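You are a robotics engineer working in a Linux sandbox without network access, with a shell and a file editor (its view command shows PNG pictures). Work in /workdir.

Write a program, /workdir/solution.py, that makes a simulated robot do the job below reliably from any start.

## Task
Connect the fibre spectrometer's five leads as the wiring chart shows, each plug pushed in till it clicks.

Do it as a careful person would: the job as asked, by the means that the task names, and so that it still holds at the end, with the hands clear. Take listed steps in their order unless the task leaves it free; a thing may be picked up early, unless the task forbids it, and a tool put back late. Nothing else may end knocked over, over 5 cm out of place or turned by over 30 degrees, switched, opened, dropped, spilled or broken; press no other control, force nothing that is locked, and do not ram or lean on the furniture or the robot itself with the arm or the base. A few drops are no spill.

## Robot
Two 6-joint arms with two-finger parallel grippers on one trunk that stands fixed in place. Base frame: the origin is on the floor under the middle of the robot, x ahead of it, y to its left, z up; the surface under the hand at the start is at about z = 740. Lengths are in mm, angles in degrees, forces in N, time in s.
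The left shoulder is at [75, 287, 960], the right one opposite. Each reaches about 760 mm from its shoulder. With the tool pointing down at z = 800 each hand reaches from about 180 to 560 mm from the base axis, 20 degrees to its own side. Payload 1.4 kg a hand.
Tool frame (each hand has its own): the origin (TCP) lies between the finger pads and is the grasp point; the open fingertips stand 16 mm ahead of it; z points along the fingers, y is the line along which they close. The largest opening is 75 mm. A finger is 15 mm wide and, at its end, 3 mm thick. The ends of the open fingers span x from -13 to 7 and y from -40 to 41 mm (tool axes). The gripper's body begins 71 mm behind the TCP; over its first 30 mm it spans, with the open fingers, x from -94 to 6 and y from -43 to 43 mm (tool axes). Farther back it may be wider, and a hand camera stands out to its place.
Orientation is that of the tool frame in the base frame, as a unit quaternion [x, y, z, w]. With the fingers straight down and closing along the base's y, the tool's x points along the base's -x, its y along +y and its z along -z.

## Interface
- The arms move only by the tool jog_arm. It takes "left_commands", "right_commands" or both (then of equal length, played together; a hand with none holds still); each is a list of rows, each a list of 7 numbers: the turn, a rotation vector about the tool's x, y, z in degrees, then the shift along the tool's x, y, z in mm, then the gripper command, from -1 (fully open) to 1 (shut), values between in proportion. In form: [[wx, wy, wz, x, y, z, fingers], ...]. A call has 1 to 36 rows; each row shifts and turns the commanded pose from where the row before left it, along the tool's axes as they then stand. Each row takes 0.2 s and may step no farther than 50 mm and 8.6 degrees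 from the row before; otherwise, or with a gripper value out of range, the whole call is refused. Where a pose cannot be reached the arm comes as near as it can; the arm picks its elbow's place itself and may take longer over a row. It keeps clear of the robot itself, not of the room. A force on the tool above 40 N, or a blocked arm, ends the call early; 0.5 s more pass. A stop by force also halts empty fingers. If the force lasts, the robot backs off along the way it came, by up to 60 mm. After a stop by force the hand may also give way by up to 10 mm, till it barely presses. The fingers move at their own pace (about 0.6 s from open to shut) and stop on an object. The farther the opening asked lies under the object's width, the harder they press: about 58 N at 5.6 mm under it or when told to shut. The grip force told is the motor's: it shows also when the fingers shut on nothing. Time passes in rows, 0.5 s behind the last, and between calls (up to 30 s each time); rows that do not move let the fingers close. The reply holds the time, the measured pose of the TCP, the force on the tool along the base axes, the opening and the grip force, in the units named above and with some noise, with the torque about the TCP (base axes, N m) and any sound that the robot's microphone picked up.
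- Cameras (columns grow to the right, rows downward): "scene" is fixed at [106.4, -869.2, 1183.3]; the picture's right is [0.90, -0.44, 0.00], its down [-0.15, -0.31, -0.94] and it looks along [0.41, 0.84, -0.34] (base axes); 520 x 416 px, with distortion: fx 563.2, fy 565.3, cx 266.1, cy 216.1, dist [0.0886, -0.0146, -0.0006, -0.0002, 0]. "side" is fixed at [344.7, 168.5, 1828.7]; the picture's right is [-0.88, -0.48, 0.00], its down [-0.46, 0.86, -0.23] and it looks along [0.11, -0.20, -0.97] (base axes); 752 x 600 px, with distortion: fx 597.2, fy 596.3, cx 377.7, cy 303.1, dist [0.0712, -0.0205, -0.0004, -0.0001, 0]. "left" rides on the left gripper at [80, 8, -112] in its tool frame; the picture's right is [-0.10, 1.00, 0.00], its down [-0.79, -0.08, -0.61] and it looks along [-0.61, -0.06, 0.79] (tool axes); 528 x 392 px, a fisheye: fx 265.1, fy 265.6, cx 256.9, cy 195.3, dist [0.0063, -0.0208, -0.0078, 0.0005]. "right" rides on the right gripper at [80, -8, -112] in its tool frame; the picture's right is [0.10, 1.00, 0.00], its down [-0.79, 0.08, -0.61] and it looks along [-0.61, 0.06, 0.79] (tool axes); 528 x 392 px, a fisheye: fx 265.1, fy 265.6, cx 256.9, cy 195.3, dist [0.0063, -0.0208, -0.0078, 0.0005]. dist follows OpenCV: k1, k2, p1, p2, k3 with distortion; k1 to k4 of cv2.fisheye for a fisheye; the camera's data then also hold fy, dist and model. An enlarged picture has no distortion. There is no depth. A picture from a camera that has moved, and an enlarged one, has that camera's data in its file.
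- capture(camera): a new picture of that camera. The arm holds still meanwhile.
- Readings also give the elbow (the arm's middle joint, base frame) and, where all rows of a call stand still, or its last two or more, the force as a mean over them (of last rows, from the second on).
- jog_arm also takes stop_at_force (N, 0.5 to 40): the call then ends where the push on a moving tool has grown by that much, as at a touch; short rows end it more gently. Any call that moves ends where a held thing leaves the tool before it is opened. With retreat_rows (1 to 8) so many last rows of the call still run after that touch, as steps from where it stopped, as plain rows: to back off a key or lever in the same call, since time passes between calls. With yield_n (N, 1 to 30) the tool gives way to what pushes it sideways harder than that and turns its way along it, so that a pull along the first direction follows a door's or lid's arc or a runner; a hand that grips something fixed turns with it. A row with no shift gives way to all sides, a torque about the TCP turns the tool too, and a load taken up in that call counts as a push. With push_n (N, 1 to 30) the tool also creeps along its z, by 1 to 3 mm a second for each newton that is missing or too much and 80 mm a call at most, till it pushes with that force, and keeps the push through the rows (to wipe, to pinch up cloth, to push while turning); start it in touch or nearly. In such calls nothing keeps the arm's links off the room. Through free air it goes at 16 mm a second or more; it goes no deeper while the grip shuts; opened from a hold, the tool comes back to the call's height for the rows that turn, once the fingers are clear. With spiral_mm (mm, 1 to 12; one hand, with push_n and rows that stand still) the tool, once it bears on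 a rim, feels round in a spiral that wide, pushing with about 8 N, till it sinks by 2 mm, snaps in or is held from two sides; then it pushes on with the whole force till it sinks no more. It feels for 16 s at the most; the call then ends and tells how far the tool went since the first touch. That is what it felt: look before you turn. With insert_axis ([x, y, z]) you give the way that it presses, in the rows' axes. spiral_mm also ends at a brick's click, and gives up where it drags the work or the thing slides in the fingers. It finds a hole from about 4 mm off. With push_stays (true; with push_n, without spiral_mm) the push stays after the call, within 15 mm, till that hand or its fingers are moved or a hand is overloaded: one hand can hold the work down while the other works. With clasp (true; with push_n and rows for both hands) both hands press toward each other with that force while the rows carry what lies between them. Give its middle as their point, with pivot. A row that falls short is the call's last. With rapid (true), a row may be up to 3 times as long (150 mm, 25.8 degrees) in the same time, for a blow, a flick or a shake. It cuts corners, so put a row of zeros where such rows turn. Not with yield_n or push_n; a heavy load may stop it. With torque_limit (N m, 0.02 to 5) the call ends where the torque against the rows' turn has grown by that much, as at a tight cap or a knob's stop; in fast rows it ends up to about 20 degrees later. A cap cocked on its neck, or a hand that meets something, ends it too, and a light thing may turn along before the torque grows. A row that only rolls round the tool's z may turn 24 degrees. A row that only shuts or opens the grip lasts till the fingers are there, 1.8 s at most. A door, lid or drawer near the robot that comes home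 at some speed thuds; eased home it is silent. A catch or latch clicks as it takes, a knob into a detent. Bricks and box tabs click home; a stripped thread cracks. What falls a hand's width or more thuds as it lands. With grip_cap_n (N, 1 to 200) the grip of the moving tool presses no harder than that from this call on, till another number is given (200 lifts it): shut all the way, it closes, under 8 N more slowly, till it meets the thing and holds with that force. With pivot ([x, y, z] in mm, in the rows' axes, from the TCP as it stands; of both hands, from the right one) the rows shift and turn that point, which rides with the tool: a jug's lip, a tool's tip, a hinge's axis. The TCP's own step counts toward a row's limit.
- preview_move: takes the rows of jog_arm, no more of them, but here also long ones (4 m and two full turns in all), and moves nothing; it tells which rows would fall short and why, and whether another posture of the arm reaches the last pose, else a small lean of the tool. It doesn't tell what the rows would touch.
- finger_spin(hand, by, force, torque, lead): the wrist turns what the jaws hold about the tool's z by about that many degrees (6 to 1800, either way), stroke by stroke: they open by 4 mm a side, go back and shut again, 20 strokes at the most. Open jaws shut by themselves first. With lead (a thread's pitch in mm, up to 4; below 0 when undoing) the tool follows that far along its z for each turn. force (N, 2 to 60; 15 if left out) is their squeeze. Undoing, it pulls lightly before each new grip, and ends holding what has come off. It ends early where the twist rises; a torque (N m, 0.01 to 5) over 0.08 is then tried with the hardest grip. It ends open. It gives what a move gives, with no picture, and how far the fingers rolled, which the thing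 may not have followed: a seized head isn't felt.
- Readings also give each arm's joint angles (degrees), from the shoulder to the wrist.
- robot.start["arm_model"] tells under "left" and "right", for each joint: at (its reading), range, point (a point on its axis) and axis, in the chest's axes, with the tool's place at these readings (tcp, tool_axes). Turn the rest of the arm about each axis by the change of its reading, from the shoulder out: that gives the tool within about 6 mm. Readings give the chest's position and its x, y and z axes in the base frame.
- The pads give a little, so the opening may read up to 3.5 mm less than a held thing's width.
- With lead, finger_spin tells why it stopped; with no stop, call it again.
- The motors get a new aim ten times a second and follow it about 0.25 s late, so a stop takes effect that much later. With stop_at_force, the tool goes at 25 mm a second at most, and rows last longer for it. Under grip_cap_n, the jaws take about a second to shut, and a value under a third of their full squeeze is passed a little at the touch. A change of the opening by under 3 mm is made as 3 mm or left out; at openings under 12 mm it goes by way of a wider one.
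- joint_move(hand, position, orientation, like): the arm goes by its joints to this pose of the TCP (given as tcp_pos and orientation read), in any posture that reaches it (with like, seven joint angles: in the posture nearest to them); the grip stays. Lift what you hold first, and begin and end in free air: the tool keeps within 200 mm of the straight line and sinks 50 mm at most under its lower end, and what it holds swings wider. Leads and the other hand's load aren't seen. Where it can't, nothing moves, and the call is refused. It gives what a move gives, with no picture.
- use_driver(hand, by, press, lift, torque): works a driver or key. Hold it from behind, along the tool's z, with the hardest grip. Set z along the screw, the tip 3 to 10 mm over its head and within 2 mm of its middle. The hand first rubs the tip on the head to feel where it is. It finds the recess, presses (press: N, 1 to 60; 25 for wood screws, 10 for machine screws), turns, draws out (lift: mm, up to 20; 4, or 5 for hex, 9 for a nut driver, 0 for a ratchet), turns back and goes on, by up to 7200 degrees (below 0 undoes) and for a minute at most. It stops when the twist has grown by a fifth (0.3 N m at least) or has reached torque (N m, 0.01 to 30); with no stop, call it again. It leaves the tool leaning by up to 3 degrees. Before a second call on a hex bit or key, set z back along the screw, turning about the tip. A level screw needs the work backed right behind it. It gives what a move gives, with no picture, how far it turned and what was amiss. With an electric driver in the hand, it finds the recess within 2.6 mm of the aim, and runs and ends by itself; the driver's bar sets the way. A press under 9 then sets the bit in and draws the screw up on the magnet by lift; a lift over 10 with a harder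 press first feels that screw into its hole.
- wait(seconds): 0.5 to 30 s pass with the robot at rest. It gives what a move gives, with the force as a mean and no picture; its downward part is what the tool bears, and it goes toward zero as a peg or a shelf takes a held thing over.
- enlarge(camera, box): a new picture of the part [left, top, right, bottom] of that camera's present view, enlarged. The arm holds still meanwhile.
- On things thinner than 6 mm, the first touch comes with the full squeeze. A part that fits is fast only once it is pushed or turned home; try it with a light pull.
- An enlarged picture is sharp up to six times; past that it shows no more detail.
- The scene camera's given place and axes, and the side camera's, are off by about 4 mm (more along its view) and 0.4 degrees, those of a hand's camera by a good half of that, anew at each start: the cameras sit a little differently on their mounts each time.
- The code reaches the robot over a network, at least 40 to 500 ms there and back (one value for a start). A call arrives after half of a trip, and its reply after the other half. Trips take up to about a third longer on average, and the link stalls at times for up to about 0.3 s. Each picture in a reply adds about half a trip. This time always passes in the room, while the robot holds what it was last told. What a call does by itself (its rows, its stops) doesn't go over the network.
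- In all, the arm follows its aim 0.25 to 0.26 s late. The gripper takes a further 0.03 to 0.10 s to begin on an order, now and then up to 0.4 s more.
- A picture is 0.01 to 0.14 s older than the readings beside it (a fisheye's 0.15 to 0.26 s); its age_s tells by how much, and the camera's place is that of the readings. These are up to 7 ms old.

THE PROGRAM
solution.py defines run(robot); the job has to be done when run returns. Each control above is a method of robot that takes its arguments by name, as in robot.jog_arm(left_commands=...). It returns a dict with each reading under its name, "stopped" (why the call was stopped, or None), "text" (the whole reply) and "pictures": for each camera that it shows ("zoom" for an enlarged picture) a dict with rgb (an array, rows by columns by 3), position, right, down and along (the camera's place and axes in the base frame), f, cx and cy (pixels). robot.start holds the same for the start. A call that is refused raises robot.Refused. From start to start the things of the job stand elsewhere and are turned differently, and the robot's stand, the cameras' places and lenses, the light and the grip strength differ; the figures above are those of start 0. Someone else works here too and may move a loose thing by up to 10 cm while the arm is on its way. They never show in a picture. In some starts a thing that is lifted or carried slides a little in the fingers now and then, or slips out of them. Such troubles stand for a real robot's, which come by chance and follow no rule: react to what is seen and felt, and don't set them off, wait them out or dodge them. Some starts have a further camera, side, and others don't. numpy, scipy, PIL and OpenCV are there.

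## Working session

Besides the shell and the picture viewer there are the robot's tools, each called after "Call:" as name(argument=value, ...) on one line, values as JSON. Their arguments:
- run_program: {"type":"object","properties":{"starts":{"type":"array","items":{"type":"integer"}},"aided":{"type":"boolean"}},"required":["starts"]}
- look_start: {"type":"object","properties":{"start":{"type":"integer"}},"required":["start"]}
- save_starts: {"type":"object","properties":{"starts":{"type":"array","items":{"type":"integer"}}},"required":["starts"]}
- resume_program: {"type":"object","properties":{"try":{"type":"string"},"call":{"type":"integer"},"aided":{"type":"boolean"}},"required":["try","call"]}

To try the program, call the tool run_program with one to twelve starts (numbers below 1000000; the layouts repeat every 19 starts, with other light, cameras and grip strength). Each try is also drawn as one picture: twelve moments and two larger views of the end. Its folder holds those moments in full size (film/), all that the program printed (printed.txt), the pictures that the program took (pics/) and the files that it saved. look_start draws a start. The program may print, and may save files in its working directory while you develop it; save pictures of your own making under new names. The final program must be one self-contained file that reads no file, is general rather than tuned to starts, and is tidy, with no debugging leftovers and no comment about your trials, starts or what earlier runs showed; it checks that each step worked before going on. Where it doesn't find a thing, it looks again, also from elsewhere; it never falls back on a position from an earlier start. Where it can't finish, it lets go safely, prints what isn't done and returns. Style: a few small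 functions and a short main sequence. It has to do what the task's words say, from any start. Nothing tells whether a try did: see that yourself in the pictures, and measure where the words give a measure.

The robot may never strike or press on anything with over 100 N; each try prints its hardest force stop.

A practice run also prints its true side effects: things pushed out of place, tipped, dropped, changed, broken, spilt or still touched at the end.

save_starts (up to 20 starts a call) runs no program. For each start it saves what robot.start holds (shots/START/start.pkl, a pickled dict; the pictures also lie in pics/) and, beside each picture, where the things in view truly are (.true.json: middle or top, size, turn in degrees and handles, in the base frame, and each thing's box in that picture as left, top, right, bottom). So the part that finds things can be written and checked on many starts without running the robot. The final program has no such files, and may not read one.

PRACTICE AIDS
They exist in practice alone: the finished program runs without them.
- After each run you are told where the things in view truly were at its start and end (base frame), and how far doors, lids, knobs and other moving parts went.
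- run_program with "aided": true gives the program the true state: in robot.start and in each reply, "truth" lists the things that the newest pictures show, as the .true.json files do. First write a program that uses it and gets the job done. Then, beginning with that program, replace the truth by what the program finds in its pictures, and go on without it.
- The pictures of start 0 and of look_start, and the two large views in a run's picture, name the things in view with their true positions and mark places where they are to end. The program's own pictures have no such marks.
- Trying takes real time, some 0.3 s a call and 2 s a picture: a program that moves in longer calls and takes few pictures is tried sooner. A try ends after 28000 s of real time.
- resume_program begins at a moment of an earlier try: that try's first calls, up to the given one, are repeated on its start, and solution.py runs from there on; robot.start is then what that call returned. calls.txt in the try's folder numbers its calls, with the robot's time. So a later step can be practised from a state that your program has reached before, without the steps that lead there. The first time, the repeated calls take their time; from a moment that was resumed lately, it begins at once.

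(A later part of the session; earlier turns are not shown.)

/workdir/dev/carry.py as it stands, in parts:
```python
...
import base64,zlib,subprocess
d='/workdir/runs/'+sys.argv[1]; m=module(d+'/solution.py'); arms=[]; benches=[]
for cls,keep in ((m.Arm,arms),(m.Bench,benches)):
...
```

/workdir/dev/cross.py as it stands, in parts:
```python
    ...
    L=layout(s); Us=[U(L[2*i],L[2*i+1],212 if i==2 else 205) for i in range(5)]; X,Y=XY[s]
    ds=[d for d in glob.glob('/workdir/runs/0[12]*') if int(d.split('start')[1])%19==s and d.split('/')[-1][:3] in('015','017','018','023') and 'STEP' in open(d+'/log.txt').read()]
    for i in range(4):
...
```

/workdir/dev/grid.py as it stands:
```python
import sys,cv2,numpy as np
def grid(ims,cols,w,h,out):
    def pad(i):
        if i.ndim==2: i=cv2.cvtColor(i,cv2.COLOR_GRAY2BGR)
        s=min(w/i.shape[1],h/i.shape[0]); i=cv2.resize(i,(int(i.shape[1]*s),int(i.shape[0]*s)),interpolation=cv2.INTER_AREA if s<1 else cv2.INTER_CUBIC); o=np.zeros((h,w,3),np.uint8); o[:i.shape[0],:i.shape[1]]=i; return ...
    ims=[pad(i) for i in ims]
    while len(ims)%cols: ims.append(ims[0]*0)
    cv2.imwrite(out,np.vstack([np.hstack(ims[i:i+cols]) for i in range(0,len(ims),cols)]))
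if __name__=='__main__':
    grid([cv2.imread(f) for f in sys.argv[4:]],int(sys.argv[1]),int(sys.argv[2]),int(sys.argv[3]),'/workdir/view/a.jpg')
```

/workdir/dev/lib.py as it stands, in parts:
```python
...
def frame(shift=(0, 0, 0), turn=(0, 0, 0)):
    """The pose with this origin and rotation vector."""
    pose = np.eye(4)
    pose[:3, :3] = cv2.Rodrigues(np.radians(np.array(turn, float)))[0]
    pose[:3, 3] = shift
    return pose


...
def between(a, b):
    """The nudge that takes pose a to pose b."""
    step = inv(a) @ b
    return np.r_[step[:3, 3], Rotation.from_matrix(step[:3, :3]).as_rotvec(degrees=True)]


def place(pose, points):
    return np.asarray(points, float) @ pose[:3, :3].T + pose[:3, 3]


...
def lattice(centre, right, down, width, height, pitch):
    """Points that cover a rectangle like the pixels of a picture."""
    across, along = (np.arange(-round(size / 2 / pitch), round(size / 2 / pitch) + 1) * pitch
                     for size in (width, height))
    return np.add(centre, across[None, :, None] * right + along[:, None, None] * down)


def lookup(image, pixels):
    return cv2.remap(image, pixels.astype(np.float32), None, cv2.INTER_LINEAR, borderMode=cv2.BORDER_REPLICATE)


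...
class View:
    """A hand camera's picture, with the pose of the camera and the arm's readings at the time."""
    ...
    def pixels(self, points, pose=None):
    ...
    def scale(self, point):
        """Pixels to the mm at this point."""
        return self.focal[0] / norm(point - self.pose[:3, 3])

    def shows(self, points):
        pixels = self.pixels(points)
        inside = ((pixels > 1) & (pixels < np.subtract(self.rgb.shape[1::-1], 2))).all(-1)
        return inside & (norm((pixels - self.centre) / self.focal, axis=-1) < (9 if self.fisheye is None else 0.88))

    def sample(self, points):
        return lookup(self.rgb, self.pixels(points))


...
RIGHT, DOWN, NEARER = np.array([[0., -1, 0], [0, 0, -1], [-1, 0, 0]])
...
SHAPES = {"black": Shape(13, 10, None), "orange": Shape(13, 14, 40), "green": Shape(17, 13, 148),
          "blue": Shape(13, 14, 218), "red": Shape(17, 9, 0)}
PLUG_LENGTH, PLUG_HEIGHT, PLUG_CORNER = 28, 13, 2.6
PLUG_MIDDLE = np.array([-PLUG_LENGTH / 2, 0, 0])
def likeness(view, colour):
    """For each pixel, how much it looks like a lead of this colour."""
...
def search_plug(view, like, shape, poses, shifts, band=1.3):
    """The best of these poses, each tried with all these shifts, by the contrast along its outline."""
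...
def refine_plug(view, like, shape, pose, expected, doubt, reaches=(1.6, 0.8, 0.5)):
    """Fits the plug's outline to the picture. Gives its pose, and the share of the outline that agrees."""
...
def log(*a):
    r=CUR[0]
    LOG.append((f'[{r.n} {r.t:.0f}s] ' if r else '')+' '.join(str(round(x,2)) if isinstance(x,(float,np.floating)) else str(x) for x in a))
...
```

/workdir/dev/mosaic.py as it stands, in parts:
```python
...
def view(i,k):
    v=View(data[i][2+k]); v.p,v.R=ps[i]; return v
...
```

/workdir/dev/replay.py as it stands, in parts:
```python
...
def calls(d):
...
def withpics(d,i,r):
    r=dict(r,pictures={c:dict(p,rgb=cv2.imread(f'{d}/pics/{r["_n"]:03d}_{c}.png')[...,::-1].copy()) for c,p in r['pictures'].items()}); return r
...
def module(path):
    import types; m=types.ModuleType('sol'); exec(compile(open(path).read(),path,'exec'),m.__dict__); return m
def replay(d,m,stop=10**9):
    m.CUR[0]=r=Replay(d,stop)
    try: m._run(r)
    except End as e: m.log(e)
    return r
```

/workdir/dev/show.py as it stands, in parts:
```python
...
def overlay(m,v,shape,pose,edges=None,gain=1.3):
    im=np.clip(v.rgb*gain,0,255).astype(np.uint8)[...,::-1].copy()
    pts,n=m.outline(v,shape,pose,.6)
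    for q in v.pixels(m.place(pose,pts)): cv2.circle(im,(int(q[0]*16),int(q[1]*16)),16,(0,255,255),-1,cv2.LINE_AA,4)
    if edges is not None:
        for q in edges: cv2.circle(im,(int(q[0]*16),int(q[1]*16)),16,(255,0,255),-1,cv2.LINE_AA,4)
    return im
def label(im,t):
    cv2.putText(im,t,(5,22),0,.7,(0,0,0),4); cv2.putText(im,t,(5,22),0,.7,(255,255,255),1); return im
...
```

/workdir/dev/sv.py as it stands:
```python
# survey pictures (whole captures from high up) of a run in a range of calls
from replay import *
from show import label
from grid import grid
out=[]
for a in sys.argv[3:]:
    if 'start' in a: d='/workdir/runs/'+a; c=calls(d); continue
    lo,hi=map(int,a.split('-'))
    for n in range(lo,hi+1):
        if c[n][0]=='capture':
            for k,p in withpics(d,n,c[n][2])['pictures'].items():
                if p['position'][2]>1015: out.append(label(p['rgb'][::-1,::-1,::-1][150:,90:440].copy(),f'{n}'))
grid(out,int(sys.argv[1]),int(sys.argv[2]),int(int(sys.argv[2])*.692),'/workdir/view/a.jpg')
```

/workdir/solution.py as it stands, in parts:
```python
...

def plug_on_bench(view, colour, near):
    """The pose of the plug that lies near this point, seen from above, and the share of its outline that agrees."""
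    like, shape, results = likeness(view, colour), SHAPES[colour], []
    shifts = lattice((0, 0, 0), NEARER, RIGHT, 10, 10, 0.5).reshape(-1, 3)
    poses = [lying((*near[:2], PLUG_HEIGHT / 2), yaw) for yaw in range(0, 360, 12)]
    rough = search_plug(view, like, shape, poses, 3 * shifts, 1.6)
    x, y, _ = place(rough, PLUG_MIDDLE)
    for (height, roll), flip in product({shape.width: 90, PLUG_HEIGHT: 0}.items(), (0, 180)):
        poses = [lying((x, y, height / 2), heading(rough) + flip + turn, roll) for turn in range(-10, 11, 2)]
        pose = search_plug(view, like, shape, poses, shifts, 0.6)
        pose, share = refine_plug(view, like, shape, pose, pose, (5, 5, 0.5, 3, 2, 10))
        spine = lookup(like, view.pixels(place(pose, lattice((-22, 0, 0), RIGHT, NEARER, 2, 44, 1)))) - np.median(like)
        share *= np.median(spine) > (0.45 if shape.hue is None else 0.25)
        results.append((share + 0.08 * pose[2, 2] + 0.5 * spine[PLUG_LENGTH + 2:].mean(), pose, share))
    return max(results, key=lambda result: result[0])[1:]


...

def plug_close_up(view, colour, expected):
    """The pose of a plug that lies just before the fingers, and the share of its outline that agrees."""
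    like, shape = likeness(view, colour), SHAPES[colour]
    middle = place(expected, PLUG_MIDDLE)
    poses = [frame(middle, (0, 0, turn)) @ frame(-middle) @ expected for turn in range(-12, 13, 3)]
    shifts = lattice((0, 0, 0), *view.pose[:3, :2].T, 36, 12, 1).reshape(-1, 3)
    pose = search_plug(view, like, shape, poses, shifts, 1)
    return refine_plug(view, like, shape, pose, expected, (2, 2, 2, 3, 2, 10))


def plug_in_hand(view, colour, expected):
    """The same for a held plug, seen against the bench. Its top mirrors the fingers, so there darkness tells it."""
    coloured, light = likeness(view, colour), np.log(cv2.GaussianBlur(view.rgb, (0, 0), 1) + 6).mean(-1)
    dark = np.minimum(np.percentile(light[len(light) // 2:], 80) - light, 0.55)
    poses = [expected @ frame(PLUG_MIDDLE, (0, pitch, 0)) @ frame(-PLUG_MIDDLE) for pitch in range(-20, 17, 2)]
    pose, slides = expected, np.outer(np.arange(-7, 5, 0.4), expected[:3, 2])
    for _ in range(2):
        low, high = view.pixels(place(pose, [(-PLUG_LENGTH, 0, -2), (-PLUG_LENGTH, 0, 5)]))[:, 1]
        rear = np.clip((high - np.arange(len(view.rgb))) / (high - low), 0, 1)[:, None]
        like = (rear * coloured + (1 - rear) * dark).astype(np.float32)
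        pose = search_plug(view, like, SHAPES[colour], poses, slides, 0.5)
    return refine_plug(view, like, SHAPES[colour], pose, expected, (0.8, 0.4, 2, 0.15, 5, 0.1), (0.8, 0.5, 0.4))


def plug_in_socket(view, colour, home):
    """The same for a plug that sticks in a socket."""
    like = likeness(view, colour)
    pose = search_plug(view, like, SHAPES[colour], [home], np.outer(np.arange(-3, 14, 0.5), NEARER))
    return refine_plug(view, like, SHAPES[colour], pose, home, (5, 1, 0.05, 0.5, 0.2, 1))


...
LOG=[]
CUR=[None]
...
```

View /workdir/view/a.jpg

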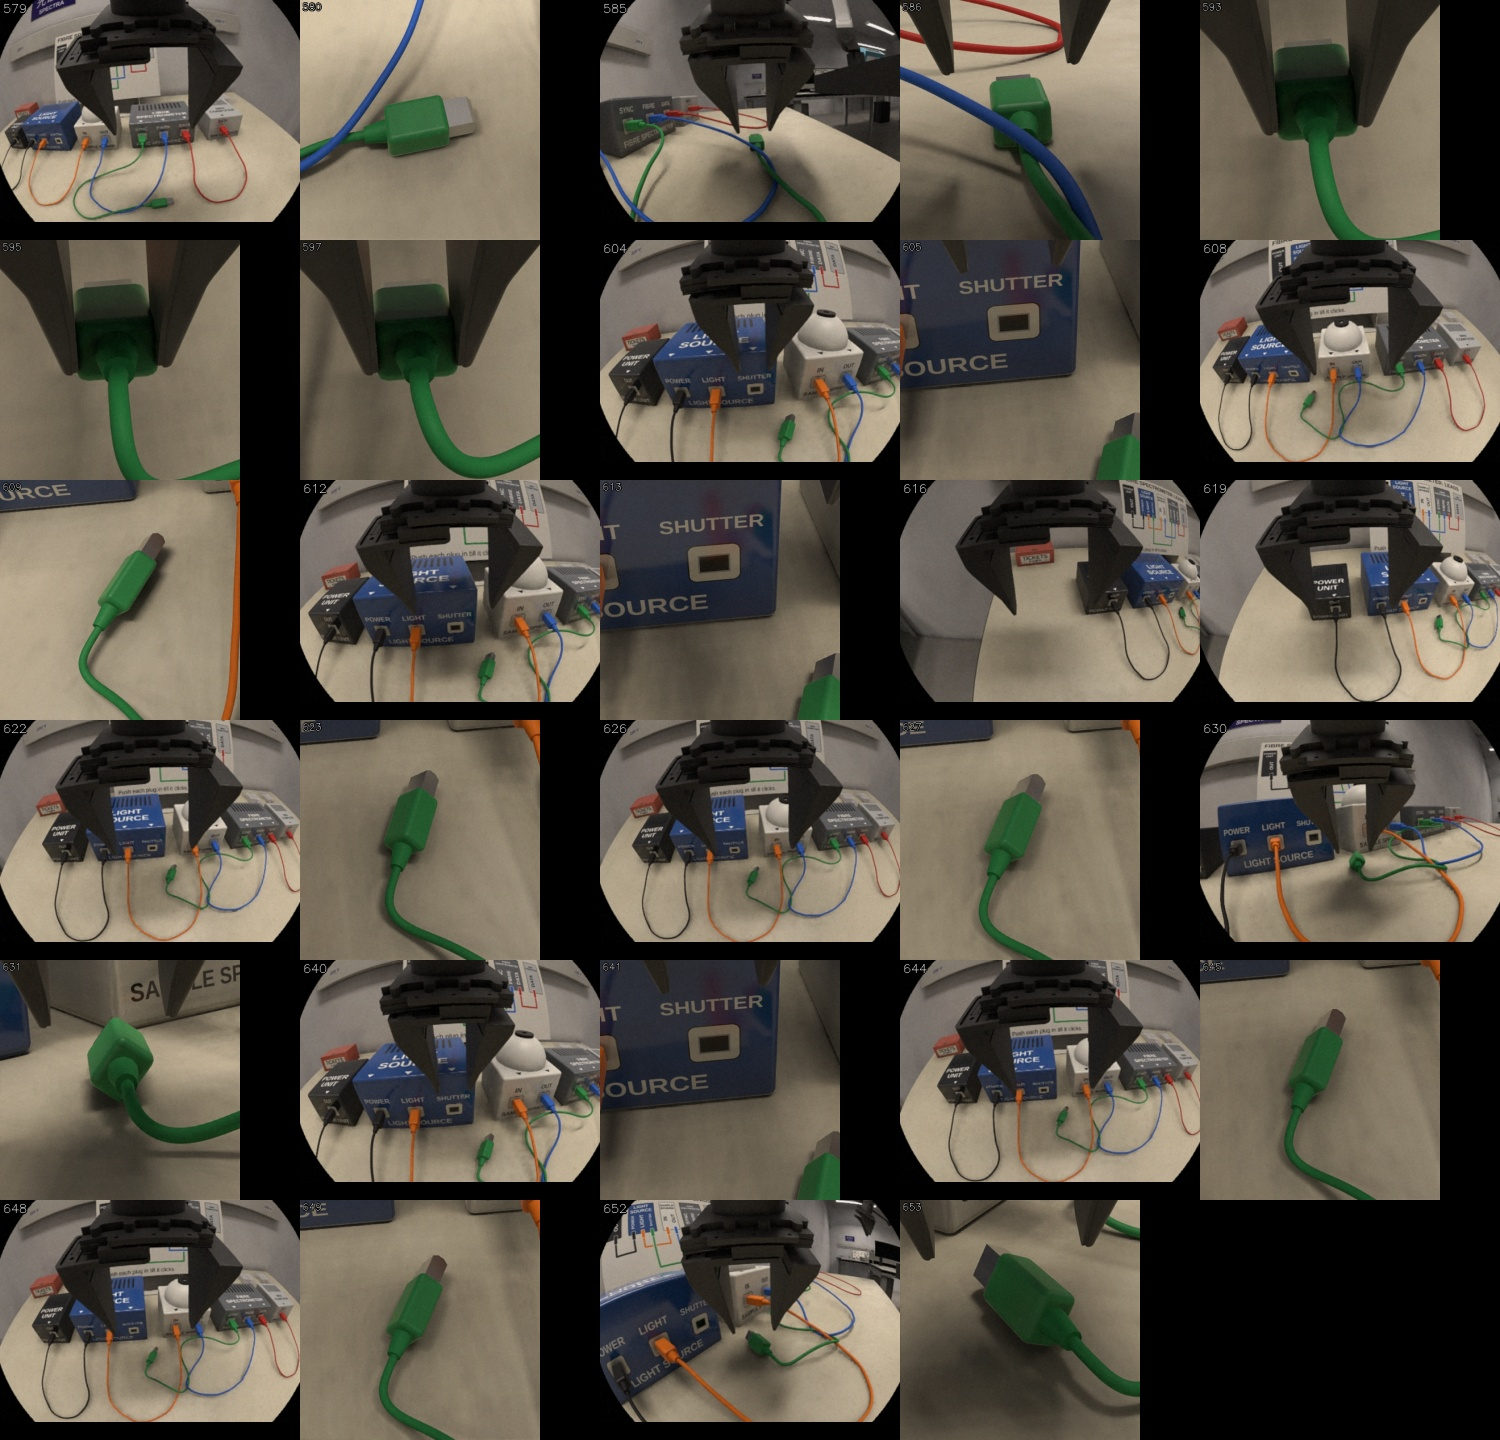

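```bash
cd /workdir/dev; cat > coll.py <<'E'
# collects the arguments of the plug-fitting functions from recorded runs
from replay import *
import glob
for d in sys.argv[1:]:
    name=d.rstrip('/').split('/')[-1]; d='/workdir/runs/'+name
    if os.path.exists(f'/workdir/data/{name}.pkl'): continue
    m=module(d+'/solution.py'); out=[]
    for f in ('plug_on_bench','plug_close_up','plug_in_hand','plug_in_socket'):
        def w(view,colour,arg,_f=getattr(m,f),_n=f):
            r=_f(view,colour,arg); out.append(dict(kind=_n,run=name,n=m.CUR[0].n,view=dict(view.__dict__,rgb=view.rgb.astype(np.uint8)),colour=colour,arg=arg,pose=r[0],share=r[1])); return r
        setattr(m,f,w)
    r=replay(d,m); print(name,len(out),m.LOG[-1][:80],flush=True)
    pickle.dump(out,open(f'/workdir/data/{name}.pkl','wb'))
E
mkdir -p ../data; (OMP_NUM_THREADS=1 timeout 560 python3 coll.py 023_start39 023_start41 023_start38 023_start40 023_start43 023_start44 018_start33 018_start22 &) ; OMP_NUM_THREADS=1 timeout 560 python3 coll.py 023_start52 023_start47 023_start48 023_start50 023_start51 023_start56 018_start32 018_start21
```

```text
Trying again: the black plug has slipped.
Trying again: the blue plug has slipped.
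Not done: the blue plug is not in sample sphere OUT.
9 of 10 plugs are in.
023_start52 96 [912 999s] plan 0 0.22 0.1
Trying again: the green plug has slipped.
Trying again: the fingers did not close on the green plug alone.
Not done: the green plug is not in light source SHUTTER.
9 of 10 plugs are in.
023_start39 147 [1192 1515s] seen green [-61.   -92.67] [-50.18 -98.62   8.16  75.21 -16.06 -20.
10 of 10 plugs are in.
023_start47 98 [692 876s] check mini computer DATA [ 0.14  0.25 -0.07 -0.67  0.08  0.03] 0.93
Trying again: the right arm could not finish a move.
Trying again: the fingers did not close on the green plug alone.
Not done: the green plug is not in spectrometer SYNC.
9 of 10 plugs are in.
023_start41 124 [1015 1235s] seen green [ -59. -264.] [ -42.01 -261.32    6.55    3.86    3.14  
10 of 10 plugs are in.
023_start48 92 [716 821s] check mini computer DATA [ 0.32  0.23 -0.05 -1.13  0.12 -0.02] 0.97
10 of 10 plugs are in.
023_start50 77 [668 867s] check mini computer DATA [ 0.25  0.25 -0.04 -0.53 -0.15 -0.  ] 0.99
10 of 10 plugs are in.
023_start38 113 [805 1020s] check mini computer DATA [ 0.08  0.09 -0.02  0.87 -0.16  0.25] 0.9
10 of 10 plugs are in.
023_start51 69 [661 748s] check mini computer DATA [ 0.19  0.1  -0.03  0.27  0.04  0.21] 0.96
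10 of 10 plugs are in.
023_start40 99 [726 818s] check mini computer DATA [ 0.03  0.14 -0.04  1.15  0.    0.35] 0.92
10 of 10 plugs are in.
023_start56 88 [722 825s] check mini computer DATA [ 0.07 -0.15 -0.07  0.12 -0.04  0.07] 0.96
10 of 10 plugs are in.
023_start43 130 [816 870s] check mini computer DATA [ 0.14 -0.12 -0.06  0.27 -0.05  0.52] 0.97
Trying again: the orange plug did not click into light source LIGHT.
Trying again: the orange plug did not click into light source LIGHT.
Trying again: the orange plug did not click into light source LIGHT.
Trying again: the orange plug did not click into light source LIGHT.
Trying again: the orange plug did not click into light source LIGHT.
Trying again: the orange plug did not click into light source LIGHT.
Trying again: the orange plug did not click into light source LIGHT.
Not done: the orange plug is not in light source LIGHT.
9 of 10 plugs are in.
018_start32 82 [969 1225s] FAILED the orange plug did not click into light source LIGHT
```

```bash
cd /workdir/dev; ls ../data; cat > db.py <<'E'
import pickle,glob,numpy as np,cv2,lib as m
from show import overlay,label
from grid import grid
def load(kind,pat='*'):
    out=[]
    for f in sorted(glob.glob(f'/workdir/data/{pat}.pkl')):
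        out+=[e for e in pickle.load(open(f,'rb')) if e['kind']==kind]
    return out
def view(e):
    v=m.View.__new__(m.View); v.__dict__.update(e['view']); v.rgb=v.rgb.astype(np.float32); return v
def tile(e,pose=None,share=None,extra=''):
    im=overlay(m,view(e),m.SHAPES[e['colour']],e['pose'] if pose is None else pose)[::-1,::-1]
    return label(cv2.resize(im,(250,250),interpolation=cv2.INTER_AREA),f"{e['run'].split('start')[1]}:{e['n']} {e['colour'][:3]} {e['share'] if share is None else share:.2f}{extra}")
E
python3 - <<'E'
from db import *
E=load('plug_on_bench'); print(len(E),np.histogram([e['share'] for e in E],np.arange(0,1.11,.1))[0])
S=[e for e in E if e['share']<.8 and (e['share']>0 or e['colour']!='black') and not (e['run']=='023_start39' and e['n']>630)]
print(len(S)); grid([tile(e) for e in S[:48]],8,190,190,'/workdir/view/a.jpg')
E
```

```text
018_start32.pkl
023_start38.pkl
023_start39.pkl
023_start40.pkl
023_start41.pkl
023_start43.pkl
023_start47.pkl
023_start48.pkl
023_start50.pkl
023_start51.pkl
023_start52.pkl
023_start56.pkl
652 [ 93   1   3   7   5   8  11  36  38 284 166]
69
```

View /workdir/view/a.jpg

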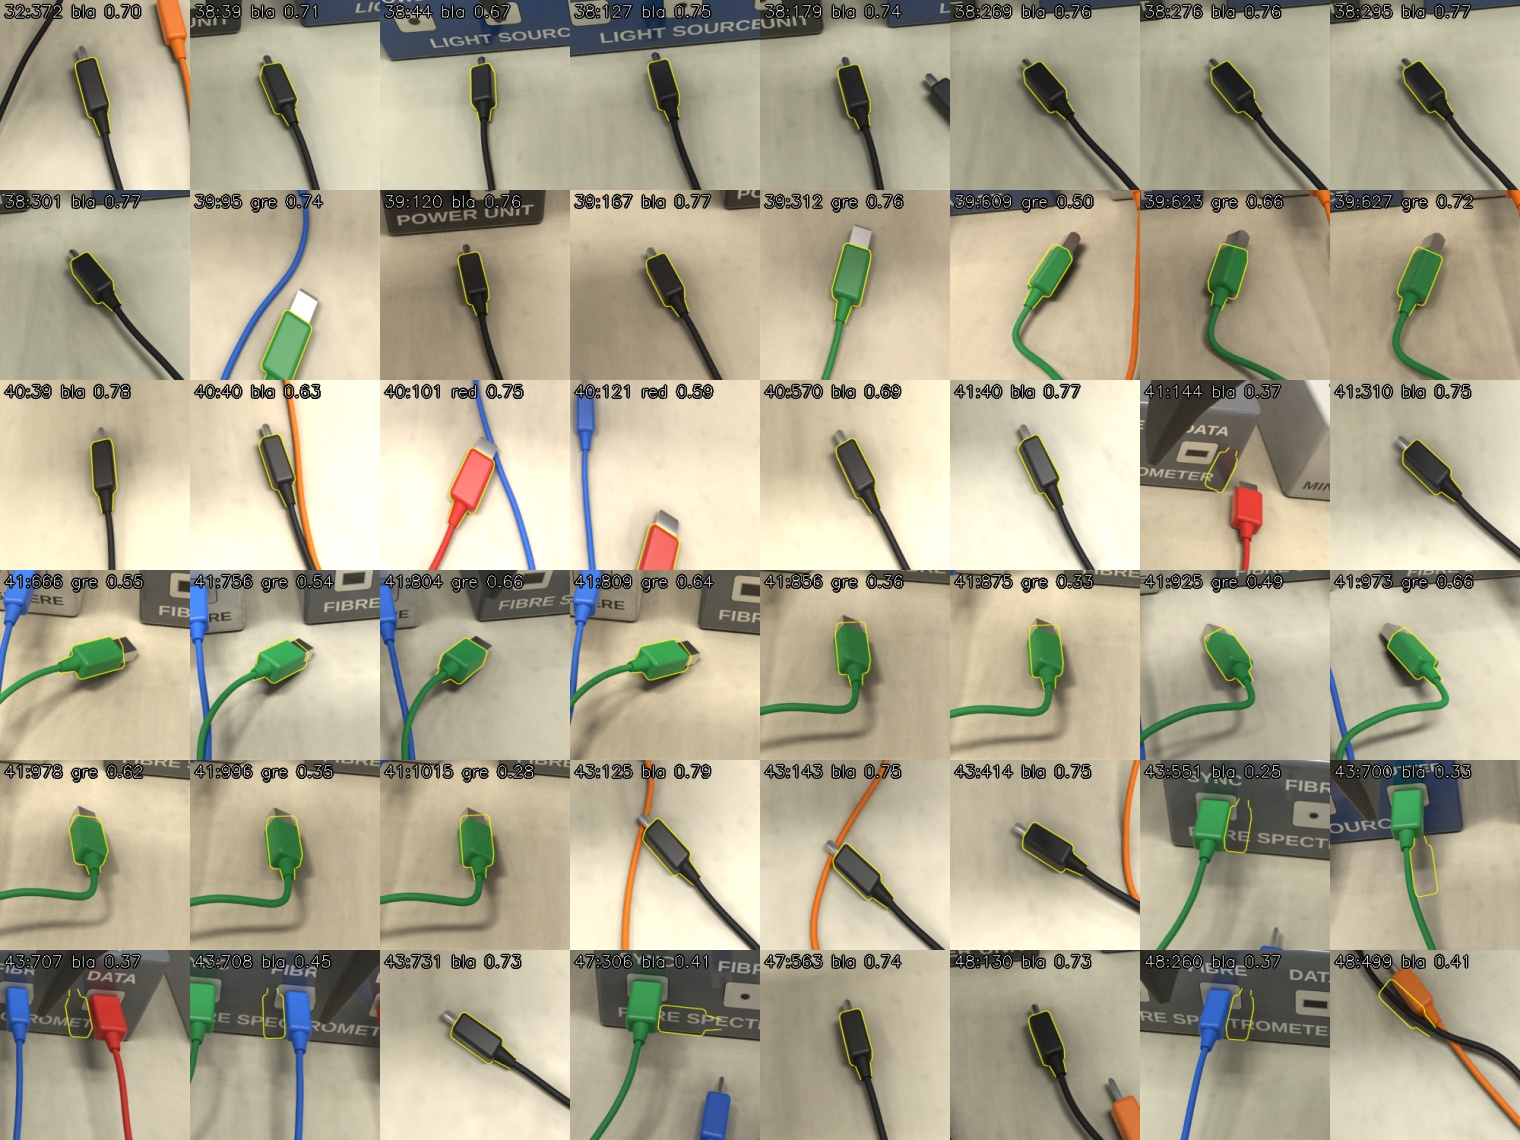

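```bash
cd /workdir/dev; python3 - <<'E'
from db import *
E=load('plug_on_bench')
S=[e for e in E if e['share']<.8 and (e['share']>0 or e['colour']!='black') and not (e['run']=='023_start39' and e['n']>630)][48:]
S=[e for e in S if e['colour']!='black' or e['share']<.65]
H=load('plug_in_hand'); print(len(H),np.histogram([e['share'] for e in H],np.arange(0,1.11,.1))[0])
S+=[e for e in H if e['share']<.58]
print(len(S)); grid([tile(e) for e in S[:48]],7,215,215,'/workdir/view/a.jpg')
E
```

```text
130 [ 0  2  2  6  5 14 58 42  1  0  0]
35
```

View /workdir/view/a.jpg

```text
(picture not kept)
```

```bash
cd /workdir/dev; pgrep -af coll.py; python3 - <<'E'
from db import *
H=load('plug_in_hand'); out=[]
for e in H:
    if (e['run'][-2:],e['n']) in (('39',593),('48',368),('52',591),('38',703)):
        v=view(e); print(e['run'],e['n'],m.between(e['arg'],e['pose']),e['share'],v.rgb.shape,v.white)
        col=m.likeness(v,e['colour']); light=np.log(cv2.GaussianBlur(v.rgb,(0,0),1)+6).mean(-1)
        dark=np.minimum(np.percentile(light[len(light)//2:],80)-light,0.55)
        g=lambda a:(np.clip(a,0,1)*255).astype(np.uint8)[::-1,::-1].copy()
        out+=[overlay(m,v,m.SHAPES[e['colour']],e['arg'],gain=1.8)[::-1,::-1].copy(),g(col),g(dark*1.6)]
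grid(out,6,260,260,'/workdir/view/a.jpg')
E
```

```text
023_start38 703 [  3.63   0.22   8.44   0.2  -27.85   0.05] 0.4634146341463415 (528, 528, 3) [1.06 1.03 0.91]
023_start39 593 [ 0.2  -0.67 -2.2   0.03 16.92  0.08] 0.3010752688172043 (528, 528, 3) [1.12 1.02 0.86]
023_start48 368 [ 1.99  0.16  0.25 -0.03  0.72  0.1 ] 0.45555555555555555 (528, 528, 3) [1.06 1.03 0.9 ]
023_start52 591 [ 1.57  0.06 -0.71 -0.06  3.03 -0.  ] 0.34210526315789475 (528, 528, 3) [1.1  1.02 0.88]
```

View /workdir/view/a.jpg

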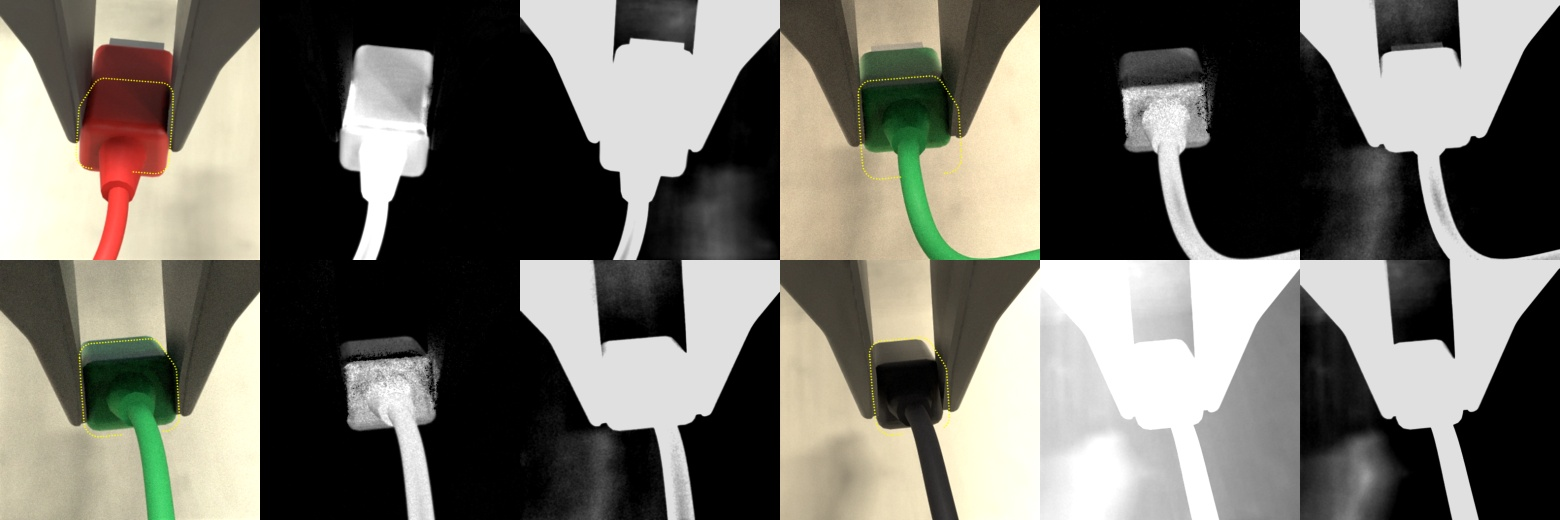

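```bash
cd /workdir/dev; cat > t_h3.py <<'E'
from db import *
from lib import *
import time
def plug_in_hand(view, colour, expected):
    coloured, light = likeness(view, colour), np.log(cv2.GaussianBlur(view.rgb, (0, 0), 1) + 6).mean(-1)
    dark, results = np.minimum(np.percentile(light[len(light) // 2:], 80) - light, 0.55), []
    for ahead in (0, 4, 8, 12, -4):
        pose = start = expected @ frame((ahead, 0, 0))
        poses = [start @ frame(PLUG_MIDDLE, (0, pitch, 0)) @ frame(-PLUG_MIDDLE) for pitch in range(-30, 31, 2)]
        for _ in range(2):
            low, high = view.pixels(place(pose, [(-PLUG_LENGTH, 0, -2), (-PLUG_LENGTH, 0, 5)]))[:, 1]
            rear = np.clip((high - np.arange(len(view.rgb))) / (high - low), 0, 1)[:, None]
            like = (rear * coloured + (1 - rear) * dark).astype(np.float32)
            pose = search_plug(view, like, SHAPES[colour], poses, np.outer(np.arange(-7, 9, 0.4), start[:3, 2]), 0.5)
        results.append(refine_plug(view, like, SHAPES[colour], pose, start, (0.8, 0.4, 2, 0.15, 5, 0.1), (0.8, 0.5, 0.4)))
    return results
H=load('plug_in_hand'); t=time.time()
for e in H:
    R=plug_in_hand(view(e),e['colour'],e['arg']); b=max(range(5),key=lambda i:R[i][1]+.06*(i==0))
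    d=between(e['pose'],R[b][0])
    if b or e['share']<.5 or abs(d[2])>.4: print(e['run'][-2:],e['n'],e['colour'],round(e['share'],2),b,' | '.join('%.1f %.1f %.0f %.2f'%(*between(e['arg'],p)[[0,2,4]],s) for p,s in R))
print((time.time()-t)/len(H))
E
python3 t_h3.py
```

```text
32 598 orange 0.27 1 0.8 0.5 3 0.27 | 3.6 -5.1 -0 0.49 | 9.4 -5.8 -7 0.43 | 11.9 -7.6 12 0.43 | -3.5 -12.0 28 0.35
32 601 orange 0.48 0 1.4 0.1 -1 0.48 | 3.6 -0.2 -2 0.47 | 8.3 -0.9 -4 0.45 | 11.8 -1.4 -5 0.35 | -2.2 0.6 0 0.46
38 367 orange 0.66 4 -0.1 0.8 1 0.66 | 0.8 0.6 1 0.64 | 7.4 -0.3 -1 0.54 | 9.5 -0.6 -2 0.47 | -0.2 0.8 2 0.74
38 654 blue 0.67 4 -1.8 1.1 1 0.67 | -0.0 0.9 0 0.60 | 6.2 0.0 -2 0.47 | 11.6 -0.7 -4 0.43 | -3.5 1.3 1 0.73
38 703 red 0.46 2 2.1 10.5 -34 0.42 | 7.3 -9.7 16 0.41 | 5.3 8.4 -29 0.49 | 9.0 -2.5 -2 0.40 | -3.5 -5.5 4 0.16
39 421 blue 0.58 4 -1.1 0.2 -1 0.58 | 0.8 -0.1 -1 0.60 | 6.0 -0.8 -3 0.49 | 12.0 -1.6 -5 0.43 | -2.0 0.3 -0 0.65
39 593 green 0.3 3 2.4 -3.4 28 0.43 | 5.0 -4.1 29 0.42 | 9.4 4.9 -7 0.44 | 14.5 4.3 -9 0.55 | -2.4 -2.0 26 0.43
39 595 green 0.2 3 -0.3 -2.6 27 0.41 | 5.2 -4.2 29 0.37 | 9.8 4.8 -7 0.44 | 15.1 4.3 -9 0.50 | -2.4 -2.0 26 0.41
39 597 green 0.2 3 -0.3 -2.6 26 0.44 | 6.3 5.2 -5 0.43 | 9.7 4.9 -7 0.46 | 14.4 4.4 -9 0.56 | -2.4 -2.0 26 0.40
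40 251 blue 0.6 4 -1.2 -0.3 9 0.60 | 1.8 -0.9 9 0.57 | 8.4 -1.9 7 0.56 | 13.6 -2.8 6 0.56 | -2.6 -0.1 10 0.66
41 272 orange 0.68 4 0.3 0.3 -1 0.68 | 1.3 0.1 -1 0.65 | 7.2 -0.7 -3 0.52 | 11.3 -1.2 -5 0.48 | -0.2 0.3 -1 0.74
41 612 green 0.68 4 0.1 0.7 -0 0.68 | 0.8 0.6 -1 0.69 | 5.6 -0.0 -2 0.55 | 11.3 -0.8 -4 0.46 | -0.3 0.8 -0 0.75
41 841 green 0.42 0 0.7 -0.5 23 0.55 | 5.6 3.2 13 0.35 | 6.8 4.6 10 0.55 | 10.6 6.1 5 0.49 | -0.8 -0.1 23 0.54
41 843 green 0.46 0 -0.4 -0.2 23 0.56 | 4.8 2.4 15 0.26 | 6.5 4.2 11 0.53 | 11.6 6.0 5 0.44 | -1.4 0.1 22 0.56
48 368 green 0.46 2 2.0 0.3 1 0.46 | 5.0 -0.2 -0 0.53 | 8.1 -0.6 -1 0.55 | 13.1 -1.3 -3 0.54 | -3.1 1.0 2 0.39
50 595 black 0.59 1 2.3 0.7 8 0.59 | 3.2 0.5 8 0.72 | 4.3 0.4 8 0.56 | 8.9 -2.3 13 0.65 | -0.5 1.2 8 0.52
52 591 black 0.34 3 1.1 -6.5 22 0.26 | 5.3 -7.7 23 0.38 | 10.3 -2.0 1 0.53 | 12.7 -2.4 -0 0.56 | -3.6 -5.1 21 0.40
52 594 black 0.33 3 0.6 -6.3 22 0.29 | 2.2 -0.9 5 0.52 | 10.2 -2.0 1 0.49 | 12.8 -2.4 -0 0.53 | -3.7 -5.1 21 0.39
52 597 black 0.34 3 1.2 -0.7 3 0.38 | 3.7 -7.2 23 0.37 | 10.3 -2.0 1 0.50 | 12.8 -2.4 -0 0.56 | -3.9 -5.1 20 0.37
52 629 blue 0.2 3 0.3 3.2 3 0.20 | 4.5 3.4 1 0.21 | 8.6 0.4 5 0.33 | 11.6 -4.1 17 0.46 | -2.3 -0.6 13 0.33
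52 632 blue 0.35 3 1.3 1.3 7 0.35 | 4.3 -2.2 15 0.35 | 8.8 -3.3 16 0.39 | 12.9 -4.4 17 0.41 | -2.6 3.2 5 0.35
52 635 blue 0.33 3 1.4 1.3 7 0.33 | 4.6 -2.3 15 0.35 | 8.3 -3.2 16 0.37 | 12.3 -4.3 17 0.41 | -2.3 1.9 8 0.32
0.37410571024968076
```

```bash
cd /workdir/dev; grep -E "seen (blue|green)|STEP" ../runs/023_start52/log.txt | cut -c1-130 | head -40; python3 sv.py 4 380 023_start52 85-99 190-300 370-380 425-436 610-660; timeout 500 python3 sim.py 1 3 14
```

```text
[54 50s] seen green [ -87. -202.] [ -74.9  -194.99    7.1     0.7     0.29   23.58] 0.99 
[55 50s] seen green [-123. -110.] [-110.09 -104.53    5.94   -0.17   -0.26   23.46] 0.98 
[99 99s] seen green [ -87. -200.] [ -74.01 -194.5     5.75    0.07    0.27   23.36] 0.99 
[100 99s] seen blue [ -61. -242.] [ -47.19 -239.58    6.03    0.19    0.46    7.13] 1.0 
[101 99s] seen blue [ -41. -336.] [ -28.46 -334.21    6.24   -0.32    0.25    7.86] 0.97 
[115 116s] seen green [-123.   -110.26] [-110.02 -104.34    6.15   -0.04    0.18   23.38] 0.98 
[115 116s] STEP left orange [-41.35 -82.19   6.69] -5.39 Grip(lean=46, back=0, skew=0) None
[142 142s] seen green [ -87.   -200.83] [ -74.76 -195.04    6.8    -1.2     0.31   23.29] 0.99 
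[143 142s] seen green [-123.   -110.83] [-110.09 -104.55    6.07    0.25   -0.29   23.44] 0.99 
[149 152s] STEP right red [ -48.51 -523.35    5.51] -1.41 Grip(lean=46, back=0, skew=0) Socket(colour='red', name='mini computer D
[199 206s] STEP right red [ -45.77 -427.15    5.43] -1.66 Grip(lean=46, back=0, skew=0) Socket(colour='red', name='spectrometer DA
[244 255s] seen blue [ -41.   -336.12] [ -28.26 -334.6     6.19   -3.73   -1.13    7.42] 0.98 
[244 255s] STEP right blue [ -42.14 -336.41    5.97] 7.45 Grip(lean=46, back=0, skew=0) Socket(colour='blue', name='spectrometer F
[293 307s] seen green [ -87.   -200.57] [ -74.07 -195.01    6.31    0.66   -2.24   23.97] 0.84 
[294 307s] seen blue [ -61.   -242.57] [ -47.37 -239.98    6.24   -0.29    0.38    7.33] 1.0 
[296 307s] STEP right green [ -86.86 -200.7     5.75] 23.97 Grip(lean=46, back=0, skew=0) Socket(colour='green', name='spectromete
[365 384s] seen blue [ -23.   -291.76] [ -13.16 -286.53    6.48   -0.94    9.48   18.34] 1.0 
[376 396s] seen green [-121.   -110.12] [-110.31 -102.9     5.47    0.13    0.05   32.56] 0.96 
[379 396s] STEP left green [-122.11 -110.43    5.47] 32.56 Grip(lean=46, back=0, skew=0) Socket(colour='green', name='light source
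[436 454s] STEP left orange [-122.13  -36.93    6.31] 1.5 Grip(lean=46, back=0, skew=0) Socket(colour='orange', name='sample spher
[486 510s] STEP left orange [-31.82  12.49   6.46] 1.2 Grip(lean=46, back=0, skew=0) Socket(colour='orange', name='light source LI
[536 567s] STEP left black [-33.99 172.9    6.22] -23.24 Grip(lean=46, back=0, skew=0) Socket(colour='black', name='light source P
[580 617s] STEP left black [  4.44 256.16   6.33] 11.59 Grip(lean=46, back=4, skew=-20) Socket(colour='black', name='power unit OU
[618 659s] seen blue [ -23.   -288.89] [ -13.1  -287.08    5.88   -0.28    8.      9.35] 0.72 
[618 659s] STEP right blue [ -26.78 -289.35    7.83] 9.39 Grip(lean=46, back=8, skew=-20) Socket(colour='blue', name='sample spher
[650 694s] seen blue [ -63.   -208.61] [ -49.09 -207.79    5.69    1.4    16.84   -7.84] 0.85 
[656 703s] STEP left black [-45.38 247.3    6.15] 12.01 Grip(lean=46, back=4, skew=0) Socket(colour='black', name='power unit OUT'
[716 771s] seen blue [ -57. -208.] [ -48.43 -207.98    6.17    0.64    9.04   -5.43] 0.57 
[792 863s] seen blue [ -53. -206.] [ -48.88 -208.38    5.42    1.54   16.52   -7.63] 0.75 
[814 886s] seen blue [ -57. -208.] [ -48.34 -207.95    6.19   -0.07    7.65   -5.39] 0.58 
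[891 978s] seen blue [ -55. -206.] [ -48.67 -208.46    6.22    1.85    9.13   -7.99] 0.67 
[912 999s] seen blue [ -57. -208.] [ -48.7  -207.95    6.14    1.92   11.21   -5.51] 0.59 
1 r.Bl(-78,-300)>(-80,-332) r.Gr l.Or l.Ol l.Gl l.Kr l.Kl r.Bl r.Br r.Rl r.Rr 5 3
3 r.Gr(-102,-230)>(-60,-264) l.Gl r.Rr r.Bl r.Gr r.Br r.Rl l.Or[46,0,-10] l.Ol l.Kr l.Kl 19 4
14 l.Or(-39,-82)>(-120,-36) r.Rl r.Rr r.Br r.Gr l.Bl l.Gl l.Or!0.2 l.Ol l.Kr l.Kl 15 3
```

View /workdir/view/a.jpg

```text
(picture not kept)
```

```bash
cd /workdir; cp -r src src_v4; cd dev; cat ed.py; cat > t_tail.py <<'E'
from replay import *
from lib import *
import lib, db
from show import label
from grid import grid
def follow_cable(view, like, pose):
    def points(course):
        return np.stack([course.real, course.imag, np.full(course.shape, 3)], -1)
    courses, scores = (place(pose, np.outer((32.5, 35.5), NEARER)) @ (1, 1j, 0))[None], np.zeros(1)
    turns, ridge = np.radians(np.arange(-12, 13, 3)), cv2.GaussianBlur(like, (0, 0), view.scale(pose[:3, 3]))
    for _ in range(55):
        ends = courses[:, -1:] + np.diff(courses[:, -2:]) * np.exp(1j * turns)
        totals = scores[:, None] + lookup(ridge, view.pixels(points(ends))) - 4 * turns ** 2
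        best = np.argsort(-totals, axis=None)[:500]
        courses, scores = np.c_[courses[best // len(turns)], ends.flat[best]], totals.flat[best]
    return points(courses[0, 1:])
if __name__=='__main__':
  out=[]
  for run in sorted({e['run'] for e in db.load('plug_on_bench','023*')}):
    d='/workdir/runs/'+run; c=calls(d); last={}
    for e in db.load('plug_on_bench',run):
        if e['share']<.55: continue
        key=(e['colour'],*np.round(e['pose'][:2,3]/15))
        if e['n']-last.get(key,-999)<250: continue
        n=e['n']
        while c[n][0]!='capture': n-=1
        (p,)=withpics(d,n,c[n][2])['pictures'].values(); v=View(p,white=e['view']['white'])
        z=View(withpics(d,e['n'],c[e['n']][2])['pictures']['zoom']); v.pose=e['view']['pose']@inv(z.pose)@v.pose
        L={k:likeness(v,k) for k in SHAPES}; P=follow_cable(v,L[e['colour']],e['pose']); P=P[v.shows(P)]
        if len(P)<8: continue
        px=v.pixels(P)[None]; S={k:lookup(cv2.morphologyEx(L[k],cv2.MORPH_TOPHAT,np.ones((15,15))),px)[0] for k in SHAPES}
        near=[k for k in SHAPES if k!=e['colour'] and k!='black' and lookup(cv2.dilate(L[k],np.ones((7,7))),px).max()>.4]
        if not near: continue
        last[key]=e['n']
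        k=near[0]; i=lookup(cv2.GaussianBlur(L[k],(0,0),3),px)[0].argmax()
        im=v.sample(lattice(P[i],RIGHT,NEARER,100,100,.5))[...,::-1].clip(0,255).astype(np.uint8).copy()
        for q in P[::3]: cv2.circle(im,(int(100-(q[1]-P[i,1])*2),int(100-(q[0]-P[i,0])*2)),1,(0,255,255),-1)
        out.append(label(im,f"{e['colour'][:3]}<{k[:3]} {(S[k]-S[e['colour']]).max():.2f}"))
  print(len(out)); grid(out[:48],8,190,190,'/workdir/view/a.jpg')
E
rm -f ../view/a.jpg; time python3 t_tail.py
```

```text
def sub(f,a,b,n=1):
    f='/workdir/src/'+f; s=open(f).read(); assert s.count(a)==n,(f,a,s.count(a)); open(f,'w').write(s.replace(a,b))
def between(f,a,b,new):
    f='/workdir/src/'+f; s=open(f).read(); assert s.count(a)==1,(f,a,s.count(a)); i=s.index(a); j=s.index(b,i+1) if b else len(s)
    open(f,'w').write(s[:i]+new+s[j:])
60
real	0m24.560s
user	0m23.384s
sys	0m1.194s
```

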